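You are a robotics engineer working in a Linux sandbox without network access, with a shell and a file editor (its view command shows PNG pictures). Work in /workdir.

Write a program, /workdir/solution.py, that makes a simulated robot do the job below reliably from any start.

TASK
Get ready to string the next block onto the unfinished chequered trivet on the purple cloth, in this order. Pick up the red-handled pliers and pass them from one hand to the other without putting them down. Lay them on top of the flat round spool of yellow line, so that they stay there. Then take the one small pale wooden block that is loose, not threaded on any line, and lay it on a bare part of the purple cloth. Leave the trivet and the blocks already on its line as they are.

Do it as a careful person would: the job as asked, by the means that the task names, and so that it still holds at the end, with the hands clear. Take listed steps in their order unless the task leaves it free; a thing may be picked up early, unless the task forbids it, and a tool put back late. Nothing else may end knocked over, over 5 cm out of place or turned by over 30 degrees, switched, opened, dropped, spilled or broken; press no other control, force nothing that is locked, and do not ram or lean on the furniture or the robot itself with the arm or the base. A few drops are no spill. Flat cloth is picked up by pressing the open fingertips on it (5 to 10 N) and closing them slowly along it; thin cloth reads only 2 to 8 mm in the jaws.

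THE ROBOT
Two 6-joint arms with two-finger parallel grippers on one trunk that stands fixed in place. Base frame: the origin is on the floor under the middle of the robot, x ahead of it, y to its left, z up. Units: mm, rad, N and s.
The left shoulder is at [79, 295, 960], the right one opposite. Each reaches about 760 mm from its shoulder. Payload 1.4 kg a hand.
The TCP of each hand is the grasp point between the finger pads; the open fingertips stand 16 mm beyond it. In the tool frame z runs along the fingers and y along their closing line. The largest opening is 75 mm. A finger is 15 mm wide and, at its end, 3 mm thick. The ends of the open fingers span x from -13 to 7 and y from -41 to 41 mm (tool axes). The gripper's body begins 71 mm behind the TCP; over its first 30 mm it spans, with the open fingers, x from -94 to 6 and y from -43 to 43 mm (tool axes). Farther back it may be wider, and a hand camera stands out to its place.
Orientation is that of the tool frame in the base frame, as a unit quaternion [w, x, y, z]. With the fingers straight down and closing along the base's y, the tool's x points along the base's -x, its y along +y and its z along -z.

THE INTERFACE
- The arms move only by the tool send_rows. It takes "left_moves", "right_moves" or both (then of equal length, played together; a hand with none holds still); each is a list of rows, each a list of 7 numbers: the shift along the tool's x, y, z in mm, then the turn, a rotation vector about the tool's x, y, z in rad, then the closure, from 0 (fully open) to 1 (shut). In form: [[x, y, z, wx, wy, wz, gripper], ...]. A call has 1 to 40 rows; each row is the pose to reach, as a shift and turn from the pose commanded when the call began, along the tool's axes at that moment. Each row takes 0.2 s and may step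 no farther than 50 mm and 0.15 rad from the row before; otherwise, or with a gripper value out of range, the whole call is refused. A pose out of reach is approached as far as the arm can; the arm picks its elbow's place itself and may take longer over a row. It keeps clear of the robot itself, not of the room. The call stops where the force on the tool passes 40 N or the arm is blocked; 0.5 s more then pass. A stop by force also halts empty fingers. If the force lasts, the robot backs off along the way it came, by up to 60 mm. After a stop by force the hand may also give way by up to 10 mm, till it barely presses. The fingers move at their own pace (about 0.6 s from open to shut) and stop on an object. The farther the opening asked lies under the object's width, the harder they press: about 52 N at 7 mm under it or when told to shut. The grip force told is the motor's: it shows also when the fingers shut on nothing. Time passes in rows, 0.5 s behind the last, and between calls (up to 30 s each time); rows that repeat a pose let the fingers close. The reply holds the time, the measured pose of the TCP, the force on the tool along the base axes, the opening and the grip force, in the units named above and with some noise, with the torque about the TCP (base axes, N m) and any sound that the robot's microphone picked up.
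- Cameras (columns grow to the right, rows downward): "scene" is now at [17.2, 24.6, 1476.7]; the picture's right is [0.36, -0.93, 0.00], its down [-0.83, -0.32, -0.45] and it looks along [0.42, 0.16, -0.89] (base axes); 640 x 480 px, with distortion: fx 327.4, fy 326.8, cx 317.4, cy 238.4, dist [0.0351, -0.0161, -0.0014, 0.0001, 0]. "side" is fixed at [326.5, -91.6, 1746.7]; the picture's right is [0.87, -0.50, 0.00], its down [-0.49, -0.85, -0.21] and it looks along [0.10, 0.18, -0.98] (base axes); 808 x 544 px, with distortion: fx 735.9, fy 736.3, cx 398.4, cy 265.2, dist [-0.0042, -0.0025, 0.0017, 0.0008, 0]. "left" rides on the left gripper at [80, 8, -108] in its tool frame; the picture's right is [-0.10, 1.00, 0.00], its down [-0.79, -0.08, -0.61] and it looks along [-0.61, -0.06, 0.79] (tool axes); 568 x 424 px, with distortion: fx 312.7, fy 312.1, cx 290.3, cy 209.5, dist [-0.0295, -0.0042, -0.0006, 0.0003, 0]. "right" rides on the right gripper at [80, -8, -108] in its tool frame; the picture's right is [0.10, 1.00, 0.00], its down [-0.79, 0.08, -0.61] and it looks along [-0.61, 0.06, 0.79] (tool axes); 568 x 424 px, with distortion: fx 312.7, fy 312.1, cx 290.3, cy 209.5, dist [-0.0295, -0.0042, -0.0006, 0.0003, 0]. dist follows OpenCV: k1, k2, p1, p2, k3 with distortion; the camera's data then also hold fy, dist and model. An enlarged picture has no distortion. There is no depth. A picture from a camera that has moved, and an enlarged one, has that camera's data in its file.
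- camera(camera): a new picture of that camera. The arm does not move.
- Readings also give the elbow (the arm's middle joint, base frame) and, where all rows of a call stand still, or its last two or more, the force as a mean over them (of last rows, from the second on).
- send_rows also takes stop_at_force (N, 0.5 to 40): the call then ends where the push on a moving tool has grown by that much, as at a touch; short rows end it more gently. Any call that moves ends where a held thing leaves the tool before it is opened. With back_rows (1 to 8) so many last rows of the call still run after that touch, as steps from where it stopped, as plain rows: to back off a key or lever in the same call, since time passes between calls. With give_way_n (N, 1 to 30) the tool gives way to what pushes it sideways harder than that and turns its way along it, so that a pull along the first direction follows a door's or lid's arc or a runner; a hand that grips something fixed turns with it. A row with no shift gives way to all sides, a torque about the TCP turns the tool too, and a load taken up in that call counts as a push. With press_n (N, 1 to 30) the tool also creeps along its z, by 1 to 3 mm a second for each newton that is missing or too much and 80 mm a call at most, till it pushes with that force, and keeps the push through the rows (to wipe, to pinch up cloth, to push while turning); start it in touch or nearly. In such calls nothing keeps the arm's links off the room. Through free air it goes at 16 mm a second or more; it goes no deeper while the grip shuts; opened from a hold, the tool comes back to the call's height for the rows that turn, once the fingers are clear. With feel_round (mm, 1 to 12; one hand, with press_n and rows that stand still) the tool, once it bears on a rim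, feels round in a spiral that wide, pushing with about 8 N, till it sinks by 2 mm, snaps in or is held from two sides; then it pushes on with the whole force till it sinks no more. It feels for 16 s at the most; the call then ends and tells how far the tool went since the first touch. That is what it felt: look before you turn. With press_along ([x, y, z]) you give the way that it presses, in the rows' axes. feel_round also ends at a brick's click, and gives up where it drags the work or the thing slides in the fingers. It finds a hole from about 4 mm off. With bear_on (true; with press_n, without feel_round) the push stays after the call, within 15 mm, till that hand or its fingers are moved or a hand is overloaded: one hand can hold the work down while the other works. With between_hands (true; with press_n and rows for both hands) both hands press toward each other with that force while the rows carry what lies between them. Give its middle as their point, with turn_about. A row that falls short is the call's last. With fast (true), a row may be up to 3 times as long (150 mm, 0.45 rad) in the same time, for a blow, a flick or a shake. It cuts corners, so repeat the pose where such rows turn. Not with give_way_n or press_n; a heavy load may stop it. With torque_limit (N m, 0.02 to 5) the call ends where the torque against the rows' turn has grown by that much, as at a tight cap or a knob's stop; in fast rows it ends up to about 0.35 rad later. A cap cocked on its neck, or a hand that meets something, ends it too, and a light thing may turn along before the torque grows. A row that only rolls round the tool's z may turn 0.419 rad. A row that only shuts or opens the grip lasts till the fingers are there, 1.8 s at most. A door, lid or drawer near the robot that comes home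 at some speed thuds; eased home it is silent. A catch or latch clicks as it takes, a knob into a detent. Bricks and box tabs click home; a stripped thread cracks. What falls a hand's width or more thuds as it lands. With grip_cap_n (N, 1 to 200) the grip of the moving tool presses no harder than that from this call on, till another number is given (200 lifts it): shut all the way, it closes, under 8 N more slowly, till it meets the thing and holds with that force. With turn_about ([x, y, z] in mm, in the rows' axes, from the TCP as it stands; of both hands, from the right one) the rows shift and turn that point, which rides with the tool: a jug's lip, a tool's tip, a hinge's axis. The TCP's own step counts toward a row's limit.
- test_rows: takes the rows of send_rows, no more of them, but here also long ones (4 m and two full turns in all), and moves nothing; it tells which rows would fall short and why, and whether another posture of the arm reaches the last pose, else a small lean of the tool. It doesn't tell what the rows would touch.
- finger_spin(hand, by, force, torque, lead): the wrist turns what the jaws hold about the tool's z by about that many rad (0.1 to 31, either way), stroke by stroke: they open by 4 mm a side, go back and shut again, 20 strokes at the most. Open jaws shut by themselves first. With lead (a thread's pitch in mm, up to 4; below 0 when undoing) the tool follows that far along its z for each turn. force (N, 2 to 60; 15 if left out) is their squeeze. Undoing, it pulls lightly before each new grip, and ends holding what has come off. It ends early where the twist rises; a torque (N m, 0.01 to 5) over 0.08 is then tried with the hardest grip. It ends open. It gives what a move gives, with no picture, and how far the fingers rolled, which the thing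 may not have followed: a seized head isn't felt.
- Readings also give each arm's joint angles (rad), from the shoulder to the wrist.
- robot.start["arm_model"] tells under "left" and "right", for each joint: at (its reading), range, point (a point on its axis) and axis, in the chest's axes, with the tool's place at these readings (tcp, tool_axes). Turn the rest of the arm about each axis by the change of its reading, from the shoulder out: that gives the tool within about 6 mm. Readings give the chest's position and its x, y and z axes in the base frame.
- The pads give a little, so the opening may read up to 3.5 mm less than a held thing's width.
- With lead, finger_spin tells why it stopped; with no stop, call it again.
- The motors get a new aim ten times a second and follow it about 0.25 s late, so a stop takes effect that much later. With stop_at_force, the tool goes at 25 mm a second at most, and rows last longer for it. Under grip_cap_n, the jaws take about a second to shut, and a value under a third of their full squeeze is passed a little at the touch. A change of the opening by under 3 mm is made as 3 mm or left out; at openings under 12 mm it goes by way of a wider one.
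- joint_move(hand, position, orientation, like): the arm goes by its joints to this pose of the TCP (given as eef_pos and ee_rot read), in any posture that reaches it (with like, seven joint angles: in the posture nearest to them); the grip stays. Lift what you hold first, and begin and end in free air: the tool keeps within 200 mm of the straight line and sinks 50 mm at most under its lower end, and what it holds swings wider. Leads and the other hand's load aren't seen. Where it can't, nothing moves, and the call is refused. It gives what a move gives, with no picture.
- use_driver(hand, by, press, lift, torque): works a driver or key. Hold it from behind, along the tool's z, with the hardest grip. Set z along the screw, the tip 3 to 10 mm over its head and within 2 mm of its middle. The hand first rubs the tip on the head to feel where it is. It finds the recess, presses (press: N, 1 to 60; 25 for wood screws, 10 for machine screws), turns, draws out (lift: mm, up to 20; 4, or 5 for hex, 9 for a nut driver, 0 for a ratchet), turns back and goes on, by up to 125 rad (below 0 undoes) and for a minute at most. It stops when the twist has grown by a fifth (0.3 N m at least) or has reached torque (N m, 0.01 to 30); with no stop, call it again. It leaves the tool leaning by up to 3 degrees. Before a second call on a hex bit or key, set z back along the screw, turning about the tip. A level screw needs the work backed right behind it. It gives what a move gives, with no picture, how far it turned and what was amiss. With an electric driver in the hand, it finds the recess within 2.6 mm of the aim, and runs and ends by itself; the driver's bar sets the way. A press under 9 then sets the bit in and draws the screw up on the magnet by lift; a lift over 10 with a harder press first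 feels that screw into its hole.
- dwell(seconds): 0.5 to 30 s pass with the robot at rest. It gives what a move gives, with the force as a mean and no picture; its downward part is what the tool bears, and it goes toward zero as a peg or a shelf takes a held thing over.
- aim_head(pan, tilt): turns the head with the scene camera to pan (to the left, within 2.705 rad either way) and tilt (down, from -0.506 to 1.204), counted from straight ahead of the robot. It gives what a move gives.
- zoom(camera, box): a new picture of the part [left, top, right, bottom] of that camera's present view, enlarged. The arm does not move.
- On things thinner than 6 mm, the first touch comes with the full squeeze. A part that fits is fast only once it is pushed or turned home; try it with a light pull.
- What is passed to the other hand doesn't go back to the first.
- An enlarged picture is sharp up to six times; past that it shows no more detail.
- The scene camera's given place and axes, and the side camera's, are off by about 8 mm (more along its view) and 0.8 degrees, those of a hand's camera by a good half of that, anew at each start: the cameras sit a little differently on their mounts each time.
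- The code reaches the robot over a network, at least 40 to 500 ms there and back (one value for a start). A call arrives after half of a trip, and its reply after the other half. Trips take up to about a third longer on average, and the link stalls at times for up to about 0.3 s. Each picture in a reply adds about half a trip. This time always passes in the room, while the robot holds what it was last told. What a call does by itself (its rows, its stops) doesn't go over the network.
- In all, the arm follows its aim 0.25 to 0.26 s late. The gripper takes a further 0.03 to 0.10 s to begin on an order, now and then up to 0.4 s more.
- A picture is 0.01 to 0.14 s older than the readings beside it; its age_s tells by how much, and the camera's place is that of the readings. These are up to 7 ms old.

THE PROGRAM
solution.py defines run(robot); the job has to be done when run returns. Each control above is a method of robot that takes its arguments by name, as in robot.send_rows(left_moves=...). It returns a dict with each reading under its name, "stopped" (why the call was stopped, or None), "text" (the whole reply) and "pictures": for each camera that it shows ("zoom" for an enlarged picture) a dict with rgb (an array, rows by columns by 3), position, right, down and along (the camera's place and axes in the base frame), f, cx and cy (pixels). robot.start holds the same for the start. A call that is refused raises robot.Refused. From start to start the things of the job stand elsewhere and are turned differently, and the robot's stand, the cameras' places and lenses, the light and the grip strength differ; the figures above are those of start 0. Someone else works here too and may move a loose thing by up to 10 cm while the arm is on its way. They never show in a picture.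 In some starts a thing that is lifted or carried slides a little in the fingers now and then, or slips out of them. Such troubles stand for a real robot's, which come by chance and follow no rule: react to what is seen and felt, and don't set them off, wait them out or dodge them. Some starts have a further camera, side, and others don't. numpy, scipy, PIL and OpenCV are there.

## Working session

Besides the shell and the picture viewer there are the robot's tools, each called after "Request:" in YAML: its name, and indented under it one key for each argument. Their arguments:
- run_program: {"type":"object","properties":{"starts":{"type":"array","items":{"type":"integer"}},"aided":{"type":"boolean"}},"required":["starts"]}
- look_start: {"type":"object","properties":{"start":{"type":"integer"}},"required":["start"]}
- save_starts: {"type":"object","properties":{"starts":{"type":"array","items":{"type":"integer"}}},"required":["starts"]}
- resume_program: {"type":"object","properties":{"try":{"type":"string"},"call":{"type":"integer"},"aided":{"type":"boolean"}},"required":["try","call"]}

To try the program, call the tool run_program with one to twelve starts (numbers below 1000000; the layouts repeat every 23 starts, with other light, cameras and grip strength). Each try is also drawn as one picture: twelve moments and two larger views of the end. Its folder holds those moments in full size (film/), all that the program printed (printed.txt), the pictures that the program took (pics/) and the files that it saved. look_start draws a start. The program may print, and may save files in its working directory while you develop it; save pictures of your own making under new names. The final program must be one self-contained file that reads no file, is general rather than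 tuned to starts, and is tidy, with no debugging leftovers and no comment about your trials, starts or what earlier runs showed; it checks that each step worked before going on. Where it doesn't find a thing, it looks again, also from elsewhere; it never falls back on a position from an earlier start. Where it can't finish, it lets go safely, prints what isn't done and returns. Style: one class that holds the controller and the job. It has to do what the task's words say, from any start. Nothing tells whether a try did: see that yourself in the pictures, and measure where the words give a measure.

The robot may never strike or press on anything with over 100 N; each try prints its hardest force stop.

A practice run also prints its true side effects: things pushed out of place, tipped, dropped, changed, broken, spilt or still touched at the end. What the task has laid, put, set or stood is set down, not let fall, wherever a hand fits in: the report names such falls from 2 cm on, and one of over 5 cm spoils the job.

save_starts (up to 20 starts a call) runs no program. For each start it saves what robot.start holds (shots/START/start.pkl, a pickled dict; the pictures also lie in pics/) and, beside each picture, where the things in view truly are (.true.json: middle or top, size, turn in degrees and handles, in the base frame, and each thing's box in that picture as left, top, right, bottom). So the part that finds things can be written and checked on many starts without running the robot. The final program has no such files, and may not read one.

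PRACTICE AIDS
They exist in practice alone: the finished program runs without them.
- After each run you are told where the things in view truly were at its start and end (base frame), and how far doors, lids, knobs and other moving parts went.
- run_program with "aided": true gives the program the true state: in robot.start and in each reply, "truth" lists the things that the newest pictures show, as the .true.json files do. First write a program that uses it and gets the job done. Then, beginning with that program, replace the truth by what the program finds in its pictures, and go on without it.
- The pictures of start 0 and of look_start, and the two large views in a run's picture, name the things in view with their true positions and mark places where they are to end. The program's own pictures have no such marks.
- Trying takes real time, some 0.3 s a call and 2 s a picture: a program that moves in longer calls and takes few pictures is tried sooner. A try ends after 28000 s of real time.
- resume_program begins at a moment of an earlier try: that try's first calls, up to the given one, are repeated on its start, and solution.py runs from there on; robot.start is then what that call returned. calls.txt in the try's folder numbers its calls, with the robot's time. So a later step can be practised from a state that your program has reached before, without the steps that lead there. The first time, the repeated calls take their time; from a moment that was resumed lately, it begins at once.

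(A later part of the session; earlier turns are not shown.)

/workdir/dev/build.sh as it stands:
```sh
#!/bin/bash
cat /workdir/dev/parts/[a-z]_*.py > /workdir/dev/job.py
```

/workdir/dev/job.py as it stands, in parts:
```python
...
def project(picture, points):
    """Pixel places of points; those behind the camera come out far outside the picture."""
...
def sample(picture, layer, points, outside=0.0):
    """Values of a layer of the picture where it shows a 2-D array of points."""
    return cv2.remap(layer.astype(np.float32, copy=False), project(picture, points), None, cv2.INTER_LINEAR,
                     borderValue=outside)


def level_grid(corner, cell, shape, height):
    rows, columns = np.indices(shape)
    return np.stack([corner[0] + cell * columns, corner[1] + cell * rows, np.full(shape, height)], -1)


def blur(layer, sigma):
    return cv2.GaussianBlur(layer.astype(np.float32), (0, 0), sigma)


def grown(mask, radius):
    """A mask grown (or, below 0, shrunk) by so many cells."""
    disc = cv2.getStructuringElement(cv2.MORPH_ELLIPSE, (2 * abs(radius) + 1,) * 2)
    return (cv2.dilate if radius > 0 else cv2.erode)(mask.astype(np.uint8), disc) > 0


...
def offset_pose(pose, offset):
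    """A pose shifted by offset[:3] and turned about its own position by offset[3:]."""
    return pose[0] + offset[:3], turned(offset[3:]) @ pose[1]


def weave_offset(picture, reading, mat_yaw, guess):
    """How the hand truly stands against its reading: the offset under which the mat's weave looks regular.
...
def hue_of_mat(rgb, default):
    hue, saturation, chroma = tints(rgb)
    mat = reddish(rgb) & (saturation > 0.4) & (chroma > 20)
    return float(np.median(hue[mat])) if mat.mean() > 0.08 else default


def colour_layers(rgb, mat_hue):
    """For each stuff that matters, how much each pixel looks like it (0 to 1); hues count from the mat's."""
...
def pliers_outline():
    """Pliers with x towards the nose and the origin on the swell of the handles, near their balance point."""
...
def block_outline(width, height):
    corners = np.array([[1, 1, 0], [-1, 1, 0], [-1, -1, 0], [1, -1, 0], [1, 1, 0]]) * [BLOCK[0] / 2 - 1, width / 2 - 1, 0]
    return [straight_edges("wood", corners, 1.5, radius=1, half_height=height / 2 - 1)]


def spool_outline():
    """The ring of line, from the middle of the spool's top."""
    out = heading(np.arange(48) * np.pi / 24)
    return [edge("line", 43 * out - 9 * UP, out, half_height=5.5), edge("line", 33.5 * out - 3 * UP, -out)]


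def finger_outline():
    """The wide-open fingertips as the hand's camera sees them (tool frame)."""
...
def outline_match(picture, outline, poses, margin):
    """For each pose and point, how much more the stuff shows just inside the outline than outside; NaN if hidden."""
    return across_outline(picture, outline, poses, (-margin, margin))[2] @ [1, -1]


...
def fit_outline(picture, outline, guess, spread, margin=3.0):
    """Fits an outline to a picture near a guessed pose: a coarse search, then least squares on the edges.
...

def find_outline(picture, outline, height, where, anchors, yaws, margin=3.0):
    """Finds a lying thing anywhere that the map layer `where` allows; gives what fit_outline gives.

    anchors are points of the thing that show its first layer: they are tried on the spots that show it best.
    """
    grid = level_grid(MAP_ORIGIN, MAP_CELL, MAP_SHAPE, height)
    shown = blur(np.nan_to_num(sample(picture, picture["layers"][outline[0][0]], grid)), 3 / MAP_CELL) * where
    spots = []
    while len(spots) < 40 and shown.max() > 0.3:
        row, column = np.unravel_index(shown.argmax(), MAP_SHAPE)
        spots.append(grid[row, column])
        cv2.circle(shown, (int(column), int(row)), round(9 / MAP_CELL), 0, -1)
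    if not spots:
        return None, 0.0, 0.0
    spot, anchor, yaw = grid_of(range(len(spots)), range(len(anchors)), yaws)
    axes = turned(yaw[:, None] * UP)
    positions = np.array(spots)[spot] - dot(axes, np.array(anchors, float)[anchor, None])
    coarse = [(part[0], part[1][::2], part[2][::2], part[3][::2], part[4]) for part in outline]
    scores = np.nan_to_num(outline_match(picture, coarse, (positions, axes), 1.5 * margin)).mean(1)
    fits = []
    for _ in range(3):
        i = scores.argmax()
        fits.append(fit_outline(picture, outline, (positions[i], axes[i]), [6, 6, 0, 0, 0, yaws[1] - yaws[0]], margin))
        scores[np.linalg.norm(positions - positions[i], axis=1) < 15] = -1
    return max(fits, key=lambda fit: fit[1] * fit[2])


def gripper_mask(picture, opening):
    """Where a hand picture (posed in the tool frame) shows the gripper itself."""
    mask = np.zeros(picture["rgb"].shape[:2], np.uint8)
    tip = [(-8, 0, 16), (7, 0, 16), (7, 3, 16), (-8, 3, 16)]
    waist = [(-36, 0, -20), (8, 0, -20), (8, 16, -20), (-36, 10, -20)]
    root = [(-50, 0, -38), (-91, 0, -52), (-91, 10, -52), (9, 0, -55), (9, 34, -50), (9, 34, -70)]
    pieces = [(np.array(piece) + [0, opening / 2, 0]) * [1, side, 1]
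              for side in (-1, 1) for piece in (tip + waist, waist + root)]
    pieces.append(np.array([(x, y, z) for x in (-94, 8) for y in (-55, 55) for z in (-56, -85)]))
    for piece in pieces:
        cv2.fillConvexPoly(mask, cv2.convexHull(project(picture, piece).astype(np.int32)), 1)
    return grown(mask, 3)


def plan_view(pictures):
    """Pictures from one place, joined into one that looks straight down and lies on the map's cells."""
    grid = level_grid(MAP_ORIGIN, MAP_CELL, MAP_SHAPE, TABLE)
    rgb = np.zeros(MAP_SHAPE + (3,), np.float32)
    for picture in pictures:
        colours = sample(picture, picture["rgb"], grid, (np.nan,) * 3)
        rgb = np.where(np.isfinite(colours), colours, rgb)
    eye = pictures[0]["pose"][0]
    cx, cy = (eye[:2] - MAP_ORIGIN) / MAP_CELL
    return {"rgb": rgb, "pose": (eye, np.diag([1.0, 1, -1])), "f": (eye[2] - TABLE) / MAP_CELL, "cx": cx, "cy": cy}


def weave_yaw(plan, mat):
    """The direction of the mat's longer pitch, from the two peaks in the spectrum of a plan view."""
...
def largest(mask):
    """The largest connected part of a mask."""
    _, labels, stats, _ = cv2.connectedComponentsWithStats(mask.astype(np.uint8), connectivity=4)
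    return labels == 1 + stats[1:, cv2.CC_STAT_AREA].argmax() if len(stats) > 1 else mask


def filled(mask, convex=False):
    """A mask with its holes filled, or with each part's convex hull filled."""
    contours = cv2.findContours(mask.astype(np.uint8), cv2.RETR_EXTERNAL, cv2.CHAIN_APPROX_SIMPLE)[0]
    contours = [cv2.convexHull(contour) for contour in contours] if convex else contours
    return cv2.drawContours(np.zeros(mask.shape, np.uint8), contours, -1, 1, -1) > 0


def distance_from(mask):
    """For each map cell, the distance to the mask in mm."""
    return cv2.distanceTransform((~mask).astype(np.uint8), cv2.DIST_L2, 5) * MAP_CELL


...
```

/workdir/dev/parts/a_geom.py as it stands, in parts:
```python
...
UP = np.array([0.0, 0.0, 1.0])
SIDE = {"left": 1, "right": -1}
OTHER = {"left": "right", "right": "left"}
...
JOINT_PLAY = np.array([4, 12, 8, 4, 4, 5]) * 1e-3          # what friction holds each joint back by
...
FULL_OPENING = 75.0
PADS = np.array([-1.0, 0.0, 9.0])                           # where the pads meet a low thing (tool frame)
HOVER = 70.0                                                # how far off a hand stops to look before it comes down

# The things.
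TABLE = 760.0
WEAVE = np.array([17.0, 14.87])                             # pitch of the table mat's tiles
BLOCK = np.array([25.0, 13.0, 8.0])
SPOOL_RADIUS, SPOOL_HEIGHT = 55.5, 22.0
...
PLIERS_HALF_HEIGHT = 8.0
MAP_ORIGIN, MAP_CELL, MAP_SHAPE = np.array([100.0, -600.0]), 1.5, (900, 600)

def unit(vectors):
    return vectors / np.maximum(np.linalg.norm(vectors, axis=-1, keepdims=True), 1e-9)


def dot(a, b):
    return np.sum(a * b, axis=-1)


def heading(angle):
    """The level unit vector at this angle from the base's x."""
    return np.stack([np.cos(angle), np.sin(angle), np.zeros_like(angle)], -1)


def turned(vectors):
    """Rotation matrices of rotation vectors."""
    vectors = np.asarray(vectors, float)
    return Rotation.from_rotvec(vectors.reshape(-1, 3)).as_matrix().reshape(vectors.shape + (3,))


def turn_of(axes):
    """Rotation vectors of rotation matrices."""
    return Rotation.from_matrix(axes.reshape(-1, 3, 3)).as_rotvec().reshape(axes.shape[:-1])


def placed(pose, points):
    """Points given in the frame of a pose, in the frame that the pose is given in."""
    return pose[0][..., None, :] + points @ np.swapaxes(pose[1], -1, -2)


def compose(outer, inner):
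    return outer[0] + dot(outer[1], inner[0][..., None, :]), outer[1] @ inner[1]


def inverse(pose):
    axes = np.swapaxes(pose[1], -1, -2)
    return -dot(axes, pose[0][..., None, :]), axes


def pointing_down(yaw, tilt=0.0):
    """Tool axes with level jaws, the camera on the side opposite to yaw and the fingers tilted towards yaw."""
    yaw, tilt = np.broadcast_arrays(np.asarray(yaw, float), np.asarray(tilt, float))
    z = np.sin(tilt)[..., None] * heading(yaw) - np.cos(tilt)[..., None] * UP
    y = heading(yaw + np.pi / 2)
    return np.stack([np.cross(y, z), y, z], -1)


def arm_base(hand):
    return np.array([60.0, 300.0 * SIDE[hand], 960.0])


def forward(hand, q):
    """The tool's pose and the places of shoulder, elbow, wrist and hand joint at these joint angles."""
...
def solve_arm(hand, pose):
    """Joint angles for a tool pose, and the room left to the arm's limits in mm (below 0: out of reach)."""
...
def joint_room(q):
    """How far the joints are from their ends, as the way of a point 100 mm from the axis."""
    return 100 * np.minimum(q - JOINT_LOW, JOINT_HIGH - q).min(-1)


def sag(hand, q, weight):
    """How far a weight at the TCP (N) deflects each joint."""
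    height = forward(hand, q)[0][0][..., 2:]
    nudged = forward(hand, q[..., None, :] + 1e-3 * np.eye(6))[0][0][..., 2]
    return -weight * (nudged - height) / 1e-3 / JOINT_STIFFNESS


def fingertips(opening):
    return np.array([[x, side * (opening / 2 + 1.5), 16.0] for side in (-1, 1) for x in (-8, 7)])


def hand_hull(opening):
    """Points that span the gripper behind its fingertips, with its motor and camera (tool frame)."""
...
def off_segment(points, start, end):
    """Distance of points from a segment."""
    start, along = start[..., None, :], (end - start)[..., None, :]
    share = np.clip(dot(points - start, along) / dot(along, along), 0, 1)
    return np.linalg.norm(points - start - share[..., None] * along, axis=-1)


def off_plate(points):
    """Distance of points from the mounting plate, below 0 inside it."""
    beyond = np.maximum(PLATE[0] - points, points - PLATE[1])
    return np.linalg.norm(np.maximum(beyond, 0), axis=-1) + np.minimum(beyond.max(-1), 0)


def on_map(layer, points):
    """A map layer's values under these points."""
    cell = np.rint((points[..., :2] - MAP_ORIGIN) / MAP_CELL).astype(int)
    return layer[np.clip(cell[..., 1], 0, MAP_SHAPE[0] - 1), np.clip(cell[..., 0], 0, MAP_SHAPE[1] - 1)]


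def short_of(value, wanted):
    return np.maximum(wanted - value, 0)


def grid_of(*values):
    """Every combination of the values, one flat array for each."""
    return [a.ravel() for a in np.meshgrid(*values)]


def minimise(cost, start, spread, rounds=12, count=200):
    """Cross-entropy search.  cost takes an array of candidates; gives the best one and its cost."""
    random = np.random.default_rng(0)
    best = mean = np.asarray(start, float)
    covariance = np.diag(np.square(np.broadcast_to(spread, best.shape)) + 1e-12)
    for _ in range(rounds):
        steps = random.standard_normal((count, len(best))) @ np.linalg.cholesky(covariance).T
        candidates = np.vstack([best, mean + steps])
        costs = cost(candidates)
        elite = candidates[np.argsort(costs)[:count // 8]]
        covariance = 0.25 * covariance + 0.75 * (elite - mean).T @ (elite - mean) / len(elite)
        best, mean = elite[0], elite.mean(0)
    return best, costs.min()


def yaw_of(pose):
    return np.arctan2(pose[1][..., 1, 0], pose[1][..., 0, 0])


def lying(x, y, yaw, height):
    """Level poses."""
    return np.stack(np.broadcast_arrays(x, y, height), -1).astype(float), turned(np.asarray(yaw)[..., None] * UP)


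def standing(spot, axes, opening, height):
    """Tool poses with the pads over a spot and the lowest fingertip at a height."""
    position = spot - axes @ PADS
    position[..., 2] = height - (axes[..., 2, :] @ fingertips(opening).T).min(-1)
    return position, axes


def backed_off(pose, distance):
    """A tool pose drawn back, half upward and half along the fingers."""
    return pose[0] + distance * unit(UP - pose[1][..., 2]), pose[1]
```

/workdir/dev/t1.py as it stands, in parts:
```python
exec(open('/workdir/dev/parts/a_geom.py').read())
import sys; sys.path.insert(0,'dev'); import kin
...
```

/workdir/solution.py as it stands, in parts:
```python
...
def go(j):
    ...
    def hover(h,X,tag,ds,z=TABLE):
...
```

```bash
cd /workdir; python - <<'E'
def sub(path,a,b):
    s=open(path).read(); assert s.count(a)==1,(path,a,s.count(a)); open(path,'w').write(s.replace(a,b))
A='dev/parts/a_geom.py'; B='dev/parts/b_cam.py'; C='dev/parts/c_see.py'
sub(A,'''def fingertips(opening):''','''def play(hand, q):
    """What friction holds each joint back by; the shoulder's grows as the arm reaches out."""
    shoulder, _, _, knuckle = forward(hand, q)[1]
    return JOINT_PLAY * [1, np.linalg.norm((knuckle - shoulder)[:2]) / 400, 1, 1, 1, 1]


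def fingertips(opening):''')
sub(A,'''def on_map(layer, points):
    """A map layer's values under these points."""
    cell = np.rint((points[..., :2] - MAP_ORIGIN) / MAP_CELL).astype(int)
''','''def cells(points):
    """Column and row of the map's cells under these points."""
    return np.rint((points[..., :2] - MAP_ORIGIN) / MAP_CELL).astype(np.int32)


def on_map(layer, points):
    """A map layer's values under these points."""
    cell = cells(points)
''')
sub(A,'''def short_of(''','''def level_distance(a, b):
    return np.linalg.norm((a - b)[..., :2], axis=-1)


def angle_between(axes, other):
    return np.arccos(np.clip((np.sum(axes * other, axis=(-1, -2)) - 1) / 2, -1, 1))


def short_of(''')
sub(A,'''def minimise(''','''def cheapest(costs, poses):
    """The least cost and its pose."""
    i = np.argmin(costs)
    return costs[i], (poses[0][i], poses[1][i])


def minimise(''')
sub(A,'''    return pose[0] + distance * unit(UP - pose[1][..., 2]), pose[1]''','''    position = pose[0] + np.asarray(distance)[..., None] * unit(UP - pose[1][..., 2])
    return position, np.broadcast_to(pose[1], position.shape + (3,))''')
sub(A,'''MAP_ORIGIN, MAP_CELL''','''MAT_HUE = 11.0
MAP_ORIGIN, MAP_CELL''')
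s=open(C).read()
i=s.index('def find_outline'); j=s.index('def gripper_mask')
s=s[:i]+'''def find_outline(picture, outline, anchors, height, where):
    """Finds a lying thing anywhere that the map layer `where` allows; gives what fit_outline gives.

    anchors are points of the thing that show its first layer: they are tried on the spots where that stands out.
    """
    grid = level_grid(MAP_ORIGIN, MAP_CELL, MAP_SHAPE, height)
    layer = np.nan_to_num(sample(picture, picture["layers"][outline[0][0]], grid))
    shown = (blur(layer, 3 / MAP_CELL) - blur(layer, 14 / MAP_CELL)) * where
    spots = []
    while len(spots) < 40 and shown.max() > 0.15:
        row, column = np.unravel_index(shown.argmax(), MAP_SHAPE)
        spots.append(grid[row, column])
        cv2.circle(shown, (int(column), int(row)), round(9 / MAP_CELL), 0, -1)
    if not spots:
        return None, 0.0, 0.0
    spot, anchor, yaw = grid_of(range(len(spots)), range(len(anchors)), np.radians(np.arange(0, 360, 10)))
    axes = turned(yaw[:, None] * UP)
    positions = np.array(spots)[spot] - dot(axes, np.array(anchors, float)[anchor, None])
    coarse = [(part[0], part[1][::2], part[2][::2], part[3][::2], part[4]) for part in outline]
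    scores = np.nan_to_num(outline_match(picture, coarse, (positions, axes), 4.0)).mean(1)
    fits = []
    for _ in range(3):
        i = scores.argmax()
        if scores[i] > -1:
            fits.append(fit_outline(picture, outline, (positions[i], axes[i]), [6, 6, 0, 0, 0, 0.17]))
        scores[np.linalg.norm(positions - positions[i], axis=1) < 15] = -1
    return max(fits, key=merit)


def merit(fit):
    return fit[1] * np.sqrt(fit[2])


def prism(sections, half_height):
    """Points that span a thing of these half widths along its x; the first and the last are its ends."""
    points = [(x, side * y, z) for x, y in sections for side in (-1, 1) for z in (-half_height, half_height)]
    return np.array([(sections[0][0], 0, 0)] + points + [(sections[-1][0], 0, 0)], float)


# For each thing: the ways it may lie (outline, height of its origin), where its colour shows, what spans it,
# and the least match that counts as seeing it.
OUTLINES = {"pliers": [(pliers_outline(), PLIERS_HALF_HEIGHT)], "spool": [(spool_outline(), SPOOL_HEIGHT)],
            "block": [(block_outline(width, height), height / 2) for width, height in (BLOCK[1:], BLOCK[:0:-1])]}
ANCHORS = {"pliers": [(0, 16, 0), (0, -16, 0), (-35, 20, 0), (-35, -20, 0)], "spool": [(38, 0, 0)], "block": [(0, 0, 0)]}
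HULLS = {"pliers": prism([(-85, 27), (-45, 28), (10, 24), (55, 13), (87, 7)], PLIERS_HALF_HEIGHT),
         "spool": SPOOL_RADIUS * heading(np.arange(24) * np.pi / 12),
         "block": prism([(-BLOCK[0] / 2, BLOCK[1] / 2), (BLOCK[0] / 2, BLOCK[1] / 2)], BLOCK[2] / 2)}
LEAST_MATCH = {"pliers": 0.45, "spool": 0.33, "block": 0.55}
WEIGHTS = {"pliers": 2.5, "block": 0.0}
BALANCE = {"pliers": np.array([8.0, 0, 0]), "block": np.zeros(3)}


def find_thing(picture, name, where, support=TABLE):
    """The pose of a thing that lies on something of this height, or None."""
    fit = max((find_outline(picture, outline, ANCHORS[name], support + height, where)
               for outline, height in OUTLINES[name]), key=merit)
    return fit[0] if merit(fit) > LEAST_MATCH[name] else None


def track_thing(picture, name, expected, leeway):
    """The pose of a thing that lies about where expected, or None.  A hidden thing is taken to be there still."""
    outline = OUTLINES[name][0][0]
    if np.isfinite(outline_match(picture, outline, (expected[0][None], expected[1][None]), 2.0)).mean() < 0.3:
        return expected
    spread = [leeway, leeway, 0, 0, 0, {"pliers": 0.1, "spool": 0, "block": 0.2}[name]]
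    pose, match, _ = max((fit_outline(picture, outline, expected, spread) for outline, _ in OUTLINES[name]), key=merit)
    return pose if match > LEAST_MATCH[name] + 0.1 else None


def track_cloth(picture, bare, expected):
    """Where a picture shows the expected spot of the cloth, by laying the map's bare cloth over it; or None."""
    reach, search = 60, 24
    grid = level_grid(expected[0][:2] - MAP_CELL * (reach + search), MAP_CELL, (2 * (reach + search) + 1,) * 2,
                      expected[0][2])
    purple = sample(picture, picture["layers"]["cloth"], grid, np.nan)[search:-search, search:-search]
    scores = cv2.matchTemplate(on_map(bare, grid).astype(np.float32), np.nan_to_num(2 * purple - 1), cv2.TM_CCORR)
    if scores.max() < max(0.35 * np.nansum(purple), 300):
        return None
    row, column = np.unravel_index(scores.argmax(), scores.shape)
    return expected[0] - MAP_CELL * np.array([column - search, row - search, 0]), expected[1]


def covered(shape, pieces):
    """A mask of the convex hulls of these sets of pixels."""
    mask = np.zeros(shape, np.uint8)
    for pixels in pieces:
        cv2.fillConvexPoly(mask, cv2.convexHull(pixels.astype(np.int32)), 1)
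    return mask > 0


def footprint(name, pose):
    return covered(MAP_SHAPE, [cells(placed(pose, HULLS[name]))])


def hidden(picture, pieces):
    """A picture whose layers are unknown behind these convex pieces."""
    mask = grown(covered(picture["rgb"].shape[:2], [project(picture, piece) for piece in pieces]), 3)
    return dict(picture, layers={name: np.where(mask, np.float32(np.nan), layer)
                                 for name, layer in picture["layers"].items()})


'''+s[j:]
i=s.index('def gripper_mask'); j=s.index('def plan_view')
s=s[:i]+'''def gripper_pieces(opening):
    """What a hand's camera sees of its own gripper, as convex pieces in the tool frame."""
    tip = [(-8, 0, 16), (7, 0, 16), (7, 3, 16), (-8, 3, 16)]
    waist = [(-36, 0, -20), (8, 0, -20), (8, 16, -20), (-36, 10, -20)]
    root = [(-50, 0, -38), (-91, 0, -52), (-91, 10, -52), (9, 0, -55), (9, 34, -50), (9, 34, -70)]
    pieces = [(np.array(piece) + [0, opening / 2, 0]) * [1, side, 1]
              for side in (-1, 1) for piece in (tip + waist, waist + root)]
    return pieces + [np.array([(x, y, z) for x in (-94, 8) for y in (-55, 55) for z in (-56, -85)])]


'''+s[j:]
open(C,'w').write(s)
E
cat > dev/parts/d_motion.py <<'E'


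class Job:
    """Drives the robot through the job."""

    def __init__(self, robot):
        self.robot = robot
        self.state = robot.start
        self.command = {hand: self.reading(hand) for hand in SIDE}   # the pose that each arm was last told
        self.trim = {hand: np.zeros(6) for hand in SIDE}             # shift and turn that commands need on top
        self.offset = {hand: np.zeros(6) for hand in SIDE}           # true shift and turn against the reading
        self.mount = {hand: (np.zeros(3), 0.0) for hand in SIDE}     # measured shift of its camera, and how surely
        self.hue = {hand: MAT_HUE for hand in SIDE}                  # of the mat, in that hand's camera
        self.asked = {hand: FULL_OPENING for hand in SIDE}           # the opening last asked for
        self.held = {hand: None for hand in SIDE}                    # name and pose in the tool frame
        self.places = dict.fromkeys(OUTLINES)                        # poses of the lying things, None if unknown
        self.seen_by = {}                                            # which hand last saw each of them
        self.mat_yaw = 0.0
        self.table = self.bare = self.trivet = self.clutter = None   # masks on the map
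        self.relief = np.full(MAP_SHAPE, TABLE + CLUTTER_HEIGHT)     # top of whatever stands on the table
        self.free = np.zeros(MAP_SHAPE)                              # distance to those things and the table's edge
        self.taker = None                                            # the hand that the pliers were passed to
        self.laid = {"pliers": False, "block": False}

    # ------------------------------------------------------------------------------------------ the arms

    def reading(self, hand):
        w, x, y, z = self.state[hand + "_ee_rot"]
        return np.array(self.state[hand + "_eef_pos"], float), Rotation.from_quat([x, y, z, w]).as_matrix()

    def joints(self, hand):
        return np.delete(np.array(self.state[hand + "_joint angles"], float), 2)

    def opening(self, hand):
        return self.state[hand + "_opening"]

    def pose(self, hand):
        """Where the hand is believed to be."""
        return offset_pose(self.reading(hand), self.offset[hand])

    def solve(self, hand, pose):
        """Joint readings at which the hand truly has this pose, and the room left to the arm's limits."""
        return solve_arm(hand, offset_pose(pose, -self.offset[hand]))

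    def clearance(self, hand, q, opening, held, landing=False):
        """The least gap from the hand and what it holds to the table's things and the robot's own body.

        In landing, the fingertips and what they hold may rest on whatever is under them.
        """
        pose, (shoulder, elbow, wrist, knuckle) = forward(hand, q)
        pose = offset_pose(pose, self.offset[hand])
        hull = hand_hull(opening)
        body, feet = placed(pose, hull), placed(pose, np.vstack([fingertips(opening), span_of(held)]))
        points, housings = np.concatenate([body, feet], -2), np.stack([wrist, knuckle], -2)
        underfoot = feet[..., 2] - on_map(self.relief, feet)
        gaps = [body[..., 2] - on_map(self.relief, body), np.where(landing & (underfoot > -3), np.inf, underfoot),
                housings[..., 2] - on_map(self.relief, housings) - 50, off_plate(points), off_plate(housings) - 50,
                off_segment(points, arm_base(hand) - 70 * UP, arm_base(hand)) - 60,
                off_segment(points, shoulder, elbow) - 45,
                off_segment(body[..., hull[:, 0] > 40, :], elbow, wrist) - 40]
        return np.concatenate(gaps, -1).min(-1)

    def gap_to_other_arm(self, hand, q):
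        pose, (_, elbow, wrist, knuckle) = forward(hand, q)
        own = np.vstack([hand_hull(self.opening(hand))[::3], fingertips(self.opening(hand)), span_of(self.held[hand])])
        points = np.concatenate([placed(pose, own), np.stack([wrist, knuckle, (elbow + wrist) / 2], -2)], -2)
        other = OTHER[hand]
        pose, chain = forward(other, self.joints(other))
        palm, camera_root, camera = placed(pose, np.array([[-35, 0, -45.0], [0, 0, -115], [95, 0, -115]]))
        links = [(a, b, 75) for a, b in zip(chain, chain[1:] + (palm,))] + [(camera_root, camera, 35)]
        if self.held[other]:
            links.append((*placed(pose, span_of(self.held[other])[[0, -1]]), 40))
        return np.min([off_segment(points, a, b).min(-1) - radius for a, b, radius in links], 0)

    def send(self, hand, poses, **options):
        """Plays commanded poses as rows.  False if the call was stopped or fell short."""
        shifts, axes = compose(inverse(self.command[hand]), poses)
        rows = [np.zeros(6)]
        for goal in np.hstack([shifts, turn_of(axes)]):
            step = goal - rows[-1]
            parts = int(max(np.linalg.norm(step[:3]) / 48, np.linalg.norm(step[3:]) / 0.145)) + 1
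            rows += list(np.linspace(rows[-1], goal, parts + 1)[1:])
        closure = 1 - self.asked[hand] / FULL_OPENING
        rows = [[*map(float, row), closure] for row in rows[1:41]]
        self.state = self.robot.send_rows(**{hand + "_moves": rows}, **options)
        for side in SIDE:
            if self.opening(side) < 2.5:
                self.held[side] = None
        if self.state["stopped"] or "as far as the arm can" in self.state["text"]:
            self.command[hand], self.trim[hand] = self.reading(hand), np.zeros(6)
            return False
        self.command[hand] = compose(self.command[hand], (np.array(rows[-1][:3]), turned(rows[-1][3:6])))
        return True

    def follow(self, hand, path, pace, learn=True):
        """Follows a path of joint readings at about pace mm a row, easing in and out.

        Each joint is led by its friction's play and by the load's sag; what error is left trims later commands.
        """
        (positions, axes), _ = forward(hand, path)
        efforts = np.max([np.linalg.norm(np.diff(positions, axis=0), axis=1) / pace,
                          angle_between(axes[:-1], axes[1:]) / 0.08, np.abs(np.diff(path, axis=0)).max(1) / 0.08], 0)
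        done = np.concatenate([[0], np.cumsum(efforts + 1e-6)])
        legs = np.linspace(0, done[-1], int(done[-1] / 23) + 2)
        weight = WEIGHTS[self.held[hand][0]] if self.held[hand] else 0.0
        last, lead = path[0], np.zeros(6)
        for begin, end in zip(legs, legs[1:]):
            share = np.linspace(0, 1, int(1.5 * (end - begin)) + 3)[1:]
            at = begin + (end - begin) * share ** 2 * (3 - 2 * share)
            aims = np.stack([np.interp(at, done, joint) for joint in path.T], 1)
            for aim in aims:
                moves = np.abs(aim - last) > 2e-3
                lead, last = np.where(moves, np.sign(aim - last), lead), np.where(moves, aim, last)
                aim += lead * play(hand, aim) - sag(hand, aim, weight)
            if not self.send(hand, offset_pose(forward(hand, aims)[0], self.trim[hand])):
                return False
        if learn:
            position, reached = self.reading(hand)
            error = np.concatenate([positions[-1] - position, turn_of(axes[-1] @ reached.T)])
            limit = np.repeat([25, 0.08], 3)
            self.trim[hand] = np.clip(self.trim[hand] + 0.5 * error, -limit, limit)
        return True

    def line(self, hand, goal, pace=10, learn=True, start=None):
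        """Goes straight to a pose, from the hand's own or from the one that it is pressing towards."""
        position, axes = start or self.pose(hand)
        share = np.linspace(0, 1, 16)[:, None]
        path, room = self.solve(hand, (position + share * (goal[0] - position),
                                       turned(share * turn_of(goal[1] @ axes.T)) @ axes))
        return room[3:].min() > -2 and self.follow(hand, path, pace, learn)

    def travel(self, hand, goal):
        """Goes to a pose along a curve in joint space that keeps clear of everything, and a load over bare table."""
        start, end = self.joints(hand), self.solve(hand, goal)[0]
        share = np.linspace(0, 1, 31)[:, None]
        bows = np.hstack([3 * share * (1 - share) ** 2, 3 * share ** 2 * (1 - share)])

        def paths(bends):
            return start + share * (end - start) + bows @ bends.reshape(-1, 2, 6)

        def gaps(q):
            return np.minimum(self.clearance(hand, q, self.opening(hand), self.held[hand]),
                              self.gap_to_other_arm(hand, q))

        def cost(bends):
            q = paths(bends)
            positions, gap = forward(hand, q)[0][0], gaps(q)
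            fall = short_of(on_map(self.free, positions), 50) / 12 + (positions[..., 2] - TABLE) / 60
            return (np.linalg.norm(np.diff(positions, axis=1), axis=2).sum(1) / 100
                    + np.linalg.norm(np.diff(q, axis=1), axis=2).sum(1) + bool(self.held[hand]) * fall.mean(1)
                    + (short_of(gap, 40) ** 2).mean(1) / 30 + short_of(gap.min(1), least + 4)
                    + short_of(joint_room(q), 6).mean(1) * 3 + short_of(joint_room(q), 0).max(1) * 5)

        least = min(gaps(np.stack([start, end])).min(), 28) - 8
        for spread in (0.2, 0.7):
            path = paths(minimise(cost, np.zeros(12), spread, rounds=12, count=80)[0])[0]
            if gaps(path).min() >= least:
                return self.follow(hand, path, 16 if self.held[hand] else 30)
        return False

    def rise(self, hand):
        """Draws the hand back from the table, as far as it needs to and has room to."""
        distances = np.arange(0, 91, 10.0)
        poses = backed_off(self.pose(hand), distances)
        q, room = self.solve(hand, poses)
        gap = self.clearance(hand, q, self.opening(hand), self.held[hand])
        goal = cheapest(short_of(gap, 50) + 10 * short_of(room, 1) + distances / 100, poses)[1]
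        return np.linalg.norm(goal[0] - poses[0][0]) < 1 or self.line(hand, goal, pace=7)

    def park(self, hand):
        """Takes an empty hand out of the way of the other one and of the head's view."""
        position, yaw = PARKING[hand]
        if not self.held[hand] and np.linalg.norm(self.pose(hand)[0] - position) > 40:
            self.rise(hand)
            self.travel(hand, (position, pointing_down(yaw, 0.1)))

    def grip(self, hand, opening, force=200):
        """Sets the opening and waits for the fingers."""
        self.asked[hand] = float(np.clip(opening, 0, FULL_OPENING))
        position, axes = self.command[hand]
        self.send(hand, (position[None], axes[None]), grip_cap_n=force)

    # ------------------------------------------------------------------------------------------ the cameras

    def picture(self, camera, box=None):
        reply = self.robot.camera(camera=camera) if box is None else self.robot.zoom(camera=camera, box=box)
        picture = dict(reply["pictures"][camera if box is None else "zoom"])
        axes = np.stack([picture["right"], picture["down"], picture["along"]], 1)
        picture["pose"] = np.array(picture["position"], float), turned(turn_of(axes))
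        return picture

    def hand_picture(self, hand):
        """A picture of a hand's camera, posed in the tool frame.  Open fingers show how the camera truly sits."""
        picture = self.picture(hand)
        self.hue[hand] = hue_of_mat(picture["rgb"], self.hue[hand])
        picture["layers"] = colour_layers(picture["rgb"], self.hue[hand])
        position, axes = picture["pose"] = compose(inverse(self.reading(hand)), picture["pose"])
        if self.opening(hand) > FULL_OPENING - 0.6 and self.mount[hand][1] < 0.8:
            (shift, _), match, _ = fit_outline(picture, finger_outline(), (np.zeros(3), np.eye(3)), [4, 4, 4, 0, 0, 0], 1.5)
            if match > max(self.mount[hand][1], 0.4):
                self.mount[hand] = -shift, match
        picture["pose"] = position + self.mount[hand][0], axes
        return hidden(picture, gripper_pieces(self.opening(hand)))

    def look(self, hand):
        """A hand picture of the table, placed in the base frame after levelling the hand by the mat's weave."""
        picture = self.hand_picture(hand)
        if self.held[hand]:
            self.check_grip(hand, picture)
            picture = hidden(picture, [span_of(self.held[hand])])
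        self.offset[hand] = weave_offset(picture, self.reading(hand), self.mat_yaw, self.offset[hand])
        return dict(picture, pose=compose(self.pose(hand), picture["pose"]))

    def check_grip(self, hand, picture):
        """Measures how held pliers sit in the fingers, for they may slide or swing."""
        name, pose = self.held[hand]
        if name == "pliers":
            for spread in ([6, 4, 5, 0.05, 0.1, 0.1], [16, 6, 16, 0.1, 0.3, 0.15]):
                seen, match, share = fit_outline(picture, OUTLINES[name][0][0], pose, spread)
                if match > 0.65 and share > 0.2:
                    self.held[hand] = name, seen
                    break

    def survey(self):
        """Maps the table with the head's camera and notes where the things lie."""
        for hand in SIDE:
            self.park(hand)
        self.state = self.robot.aim_head(pan=0.25, tilt=1.0)
        pictures = [self.picture("scene")]
        for column, row in project(pictures[0], SURVEY_SPOTS).astype(int).tolist():
            pictures.append(self.picture("scene", [column - 110, row - 82, column + 110, row + 83]))
        plan = plan_view(pictures)
        layers = plan["layers"] = colour_layers(plan["rgb"], hue_of_mat(plan["rgb"], MAT_HUE))
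        mat = largest(grown(blur(layers["mat"], 2.5) > 0.5, -2))
        if self.table is None:
            self.mat_yaw = weave_yaw(plan, mat)
            self.table = filled(largest(grown(mat, -8)), convex=True)
            purple = blur(layers["cloth"], 1) > 0.4
            cloth = filled(largest(grown(purple, 2)), convex=True)
            self.bare = cloth & purple
            self.trivet = grown(grown(cloth & ~purple, -3), 3)
            row, column = np.unravel_index(blur(distance_from(~self.bare), 4).argmax(), MAP_SHAPE)
            self.places["cloth"] = lying(*(MAP_ORIGIN + MAP_CELL * np.array([column, row])), 0.0, TABLE + 2)
        if not any(self.held.values()):
            things = filled(grown(self.table, -14) & ~grown(mat, 2)) & ~grown(self.bare | self.trivet, 6)
            self.clutter = grown(grown(things, -8), 8)
        self.seen_by.clear()
        self.note("spool", find_thing(plan, "spool", self.where("spool")) or self.places["spool"])
        if not self.holder("pliers"):
            self.find_pliers(plan)
        if not self.holder("block"):
            self.note("block", find_thing(plan, "block", self.where("block")))

    def find_pliers(self, picture):
        """Notes where a picture shows the pliers, on the spool or off it."""
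        if self.taker and self.places["spool"]:
            spool = self.places["spool"]
            pliers = find_thing(picture, "pliers", grown(footprint("spool", spool), 20), spool[0][2])
            if pliers and self.on_spool(pliers):
                return self.note("pliers", pliers)
        pliers = find_thing(picture, "pliers", self.where("pliers"))
        if pliers or not self.laid["pliers"]:
            self.laid = dict.fromkeys(self.laid, False)
            self.note("pliers", pliers)

    def on_spool(self, pliers):
        spool = self.places["spool"][0]
        return pliers[0][2] > spool[2] and level_distance(placed(pliers, BALANCE["pliers"][None])[0], spool) < 30

    def where(self, name):
        """The part of the map where it is worth looking for a thing."""
        grid = level_grid(MAP_ORIGIN, MAP_CELL, MAP_SHAPE, TABLE)
        near = np.minimum(*(level_distance(grid, arm_base(hand)) for hand in SIDE)) < 790
        where = near & (distance_from(self.table) < 60) & ~grown(self.trivet, 3)
        if name == "block":
            where &= self.table & ~self.clutter
            for other in ("spool", "pliers"):
                if self.places[other]:
                    where &= ~footprint(other, self.places[other])
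        return where

    def note(self, name, pose):
        """Puts a thing on the map, or takes it off, and works out the relief anew."""
        self.places[name] = pose
        if pose and name in ("spool", "pliers"):
            self.clutter = grown(grown(self.clutter & (distance_from(footprint(name, pose)) > 18), -8), 8)
        solids = [(self.trivet, 11), (self.clutter, CLUTTER_HEIGHT)]
        if self.places["spool"]:
            solids.append((footprint("spool", self.places["spool"]), SPOOL_HEIGHT))
        if self.laid["pliers"]:
            solids.append((footprint("pliers", self.places["pliers"]), SPOOL_HEIGHT + 2 * PLIERS_HALF_HEIGHT))
        distances = [distance_from(mask) for mask, _ in solids]
        self.relief = TABLE + np.max([height * (distance < 4 + height / 4)
                                      for distance, (_, height) in zip(distances, solids)], 0)
        self.free = np.min(distances + [distance_from(~self.table) - 45], 0)

    def locate(self, name, hands):
        """Finds a thing that is not on the map: from the head and, failing that, from these hands."""
        if not self.places[name]:
            self.survey()
        for hand in hands:
            for position, yaw, tilt in LOOKOUTS:
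                view = position * np.array([1, SIDE[hand], 1]), pointing_down(yaw * SIDE[hand], tilt)
                if not self.places[name] and self.travel(hand, view):
                    self.note(name, find_thing(self.look(hand), name, self.where(name)))
            if not self.places[name]:
                self.park(hand)
        return bool(self.places[name])

    def sight(self, hand, name):
        """Looks at a thing or a place from a hand and notes where it is.  False if it is not to be seen.

        At a hand's first sight, a small difference from the map is taken as the hand's own error.
        """
        picture, expected = self.look(hand), self.places[name]
        first, self.seen_by[name] = self.seen_by.get(name) != hand, hand
        if name == "table":
            return True
        if name == "cloth":
            seen = track_cloth(picture, self.bare, expected)
            if seen:
                self.offset[hand][:2] += (expected[0] - seen[0])[:2]
            return bool(seen) or not first
        seen = track_thing(picture, name, expected, 14 if first else 6)
        if not seen:
            near = level_distance(level_grid(MAP_ORIGIN, MAP_CELL, MAP_SHAPE, TABLE), expected[0]) < 170
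            seen = find_thing(picture, name, self.where(name) & near)
        if seen and first and name != "pliers" and level_distance(seen[0], expected[0]) < 32:
            self.offset[hand][:2] += (expected[0] - seen[0])[:2]
            seen = np.append(expected[0][:2], seen[0][2]), seen[1]
        self.note(name, seen)
        return bool(seen)
E
cat > dev/parts/e_plan.py <<'E'

    # ------------------------------------------------------------------------------------------ choosing poses
    # Each plan gives (cost, tool pose, opening, ...) for a thing's pose; the cost is inf where it can't be done.

    def approach_cost(self, hand, poses, opening, held, wanted_gap):
        """Cost of working at these poses and of coming down to them."""
        cost = 0.4 * angle_between(poses[1], self.pose(hand)[1])
        for distance in (0, 30, HOVER):
            q, room = self.solve(hand, backed_off(poses, distance))
            gap = self.clearance(hand, q, opening, held, landing=True)
            cost = cost + np.where((room < 2) | (gap < 4), np.inf, (short_of(room, 15) / 10) ** 2
                                   + (short_of(gap, wanted_gap) / 7) ** 2)
        return cost

    def laying(self, hand, place, held=None):
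        """How to lay what the hand holds, or would hold, on a place; the opening is that for letting go."""
        name, grip = held = held or self.held[hand]
        yaw, pitch = grid_of(np.radians(np.arange(0, 360, 10)), np.radians([0, -5, 5, -10, 10, -16, 16]))
        balance = placed(grip, BALANCE[name][None])[0]
        axes = turned(yaw[:, None] * UP) @ grip[1].T @ turned(pitch[:, None] * [0, 1, 0])
        poses = place[0] - axes @ balance, axes
        span = placed(poses, span_of(held))
        opening = FULL_OPENING if name == "pliers" else 2 * np.abs(span_of(held)[:, 1]).max() + 12
        feet = np.concatenate([span, placed(poses, fingertips(opening))], 1)
        lowest = np.where(level_distance(feet, place[0]) < SPOOL_RADIUS, feet[..., 2], np.inf).min(1)
        poses[0][:, 2] += place[0][2] - lowest
        cost = self.approach_cost(hand, poses, opening, held, 18) + (pitch / 0.1) ** 2
        if name == "block":
            cost += (short_of(on_map(distance_from(self.trivet), span).min(1), 16) / 6) ** 2
        elif self.places["block"]:
            way = off_segment(span, self.places["block"][0], self.places["cloth"][0]).min(1)
            cost += (short_of(way, 75) / 16) ** 2
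        return *cheapest(cost, poses), opening

    def laying_costs(self, hand, name, place, tilts):
        """For each tilt of a grasp, what laying the thing on the place would cost."""
        steps, index = np.unique(tilts, return_inverse=True)
        grips = (inverse(standing(np.zeros(3), pointing_down(0, tilt), 0, -OUTLINES[name][0][1])) for tilt in steps)
        return np.array([self.laying(hand, place, (name, grip))[0] for grip in grips])[index]

    def pliers_grasp(self, hand, pliers):
        """How to take lying pliers: the first hand leaves their middle free for the second."""
        flip, tilt, lean, skew = grid_of([0, np.pi], np.radians(np.arange(-30, 46, 5)),
                                         [0, -0.12, 0.12, -0.22, 0.22], [0, -0.25, 0.25])
        yaw = yaw_of(pliers) + flip + skew
        axes = turned(lean[:, None] * heading(yaw)) @ pointing_down(yaw, tilt)
        awkward = ((tilt + 0.15) / 0.5) ** 2 + (lean / 0.08) ** 2 + (skew / 0.15) ** 2
        spots = {50: 0, -45: 2, -62: 5}
        if self.taker:
            spots, awkward = {0: -2, **spots}, awkward + self.laying_costs(hand, "pliers", self.places["spool"], tilt)
        plans = []
        for spot, extra in spots.items():
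            opening = 55.0 if spot > 30 else FULL_OPENING
            poses = standing(placed(pliers, np.array([[spot, 0, 0]]))[0], axes, opening, pliers[0][2] - PLIERS_HALF_HEIGHT)
            body_on_pliers = (spot * np.cos(flip) <= 0) & (tilt < -0.3)
            cost = self.approach_cost(hand, poses, opening, None, 25) + awkward + extra
            plans.append((*cheapest(np.where(body_on_pliers, np.inf, cost), poses), opening))
        return min(plans, key=lambda plan: plan[0])

    def meeting(self, giver, taker):
        """Where the giver offers the pliers, and the taker's pose against the pliers' far face."""
        pliers = self.held[giver][1]
        held_at = placed(inverse(pliers), PADS[None])[0, 0]
        spot = max((0, -40, 50), key=lambda u: min(abs(u - held_at), 30))
        tilts = np.radians(np.arange(0, 43, 3))
        tilt = tilts[np.argmin(self.laying_costs(taker, "pliers", self.places["spool"], tilts) + (tilts / 0.5) ** 2)]
        camera_side = 0 if pliers[1][0, 0] < 0 else np.pi
        grip = standing(np.array([spot, 0.0, 0]), pointing_down(camera_side, tilt), 0, -PLIERS_HALF_HEIGHT - 2)
        far_face = compose(pliers, TURNED_OVER)
        stances = {giver: [compose(pliers, backed_off(inverse(pliers), distance)) for distance in (0, HOVER)],
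                   taker: [compose(far_face, backed_off(grip, distance)) for distance in (0, STAND_OFF)]}
        across = pointing_down(-SIDE[giver] * np.pi / 2, np.pi / 2)

        def offers(choices):
            return choices[..., :3], turned(choices[..., 3:]) @ across

        def cost(choices):
            offer = offers(choices)
            centre = compose(offer, pliers)[0]
            total = (dot(choices[:, 3:], choices[:, 3:]) + ((centre[:, 2] - TABLE) / 130) ** 2
                     + (short_of(on_map(self.free, centre), 70) / 35) ** 2)
            for hand, poses in stances.items():
                for pose in poses:
                    q, room = self.solve(hand, compose(offer, pose))
                    gap = self.clearance(hand, q, FULL_OPENING, self.held[hand])
                    total += (short_of(room, 25) / 7) ** 2 + (short_of(gap, 50) / 10) ** 2
            return total

        return offers(minimise(cost, [450, 0, 930, 0, 0, 0], [80, 80, 50, 0.5, 0.6, 0.5], rounds=18)[0]), grip

    def block_grasp(self, hand, block):
        """How to take the lying block so that it can be laid on the cloth."""
        flip, skew, tilt = grid_of([0, np.pi], np.radians(np.arange(-18, 19, 6)), np.radians(np.arange(-20, 43, 4)))
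        awkward = (skew / 0.2) ** 2 + (tilt / 0.6) ** 2 + self.laying_costs(hand, "block", self.places["cloth"], tilt)
        plans = []
        for across, width in ((0, BLOCK[1]), (np.pi / 2, BLOCK[0])):
            opening = width + 22
            poses = standing(block[0], pointing_down(yaw_of(block) + across + flip + skew, tilt), opening, TABLE)
            plans.append((*cheapest(self.approach_cost(hand, poses, opening, None, 18) + awkward + across, poses), opening))
        return min(plans, key=lambda plan: plan[0])

    def block_pull(self, hand, block):
        """How to hook shut fingers over a far block and slide it nearer; the plan ends with the way to slide it."""
        away = block[0] - arm_base(hand)
        yaw, tilt, roll, veer, length = grid_of(np.arctan2(away[1], away[0]) + np.radians([-24, -12, 0, 12, 24]),
                                                np.radians(np.arange(28, 58, 4)), [-np.pi / 2, np.pi / 2],
                                                np.radians([-30, -15, 0, 15, 30]), [45, 70, 95])
        axes = pointing_down(yaw, tilt) @ turned(roll[:, None] * UP)
        far_edge = (heading(yaw) @ block[1] @ HULLS["block"].T).max(1)
        poses = standing(block[0] + (far_edge + 8)[:, None] * heading(yaw) - 7 * axes[..., 2], axes, 0, TABLE + 3)
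        way = -length[:, None] * heading(yaw + veer)
        goal = block[0] + way
        reach = np.min([level_distance(goal, arm_base(side))
                        + short_of(620, level_distance(self.places["cloth"][0], arm_base(side))) for side in SIDE], 0)
        cost = (self.approach_cost(hand, poses, 0, None, 15) + self.approach_cost(hand, (poses[0] + way, axes), 0, None, 15)
                + (short_of(600, reach) / 18) ** 2 + (short_of(on_map(self.free, goal), 55) / 12) ** 2
                + (short_of(on_map(self.free, goal - way / 2), 30) / 5) ** 2
                + (veer / 0.35) ** 2 + length / 60 + (tilt / 0.9) ** 2)
        return *cheapest(cost, poses), 0.0, way[np.argmin(cost)]
E
cat > dev/parts/f_job.py <<'E'

    # ------------------------------------------------------------------------------------------ taking and laying

    def holder(self, name):
        return next((hand for hand in SIDE if self.held[hand] and self.held[hand][0] == name), None)

    def come_down(self, hand, name, planner):
        """Lands a hand as the planner has it for a thing or a place, looking afresh at each stage.

        Gives the plan that was followed, or None with the hand up again.
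        """
        self.park(OTHER[hand])
        sighted = False
        for _ in range(7):
            planned_for, held = self.places[name], self.held[hand]
            plan = cost, goal, opening, *_ = planner(hand, planned_for)
            if cost == np.inf:
                break
            if not held and opening != self.asked[hand]:
                self.grip(hand, opening)
            hover, (position, axes) = backed_off(goal, HOVER), self.pose(hand)
            if not sighted or np.linalg.norm(hover[0] - position) > 45 or angle_between(hover[1], axes) > 0.35:
                sighted = self.travel(hand, hover) and self.sight(hand, name)
            elif self.descend(hand, name, goal):
                return plan
            else:
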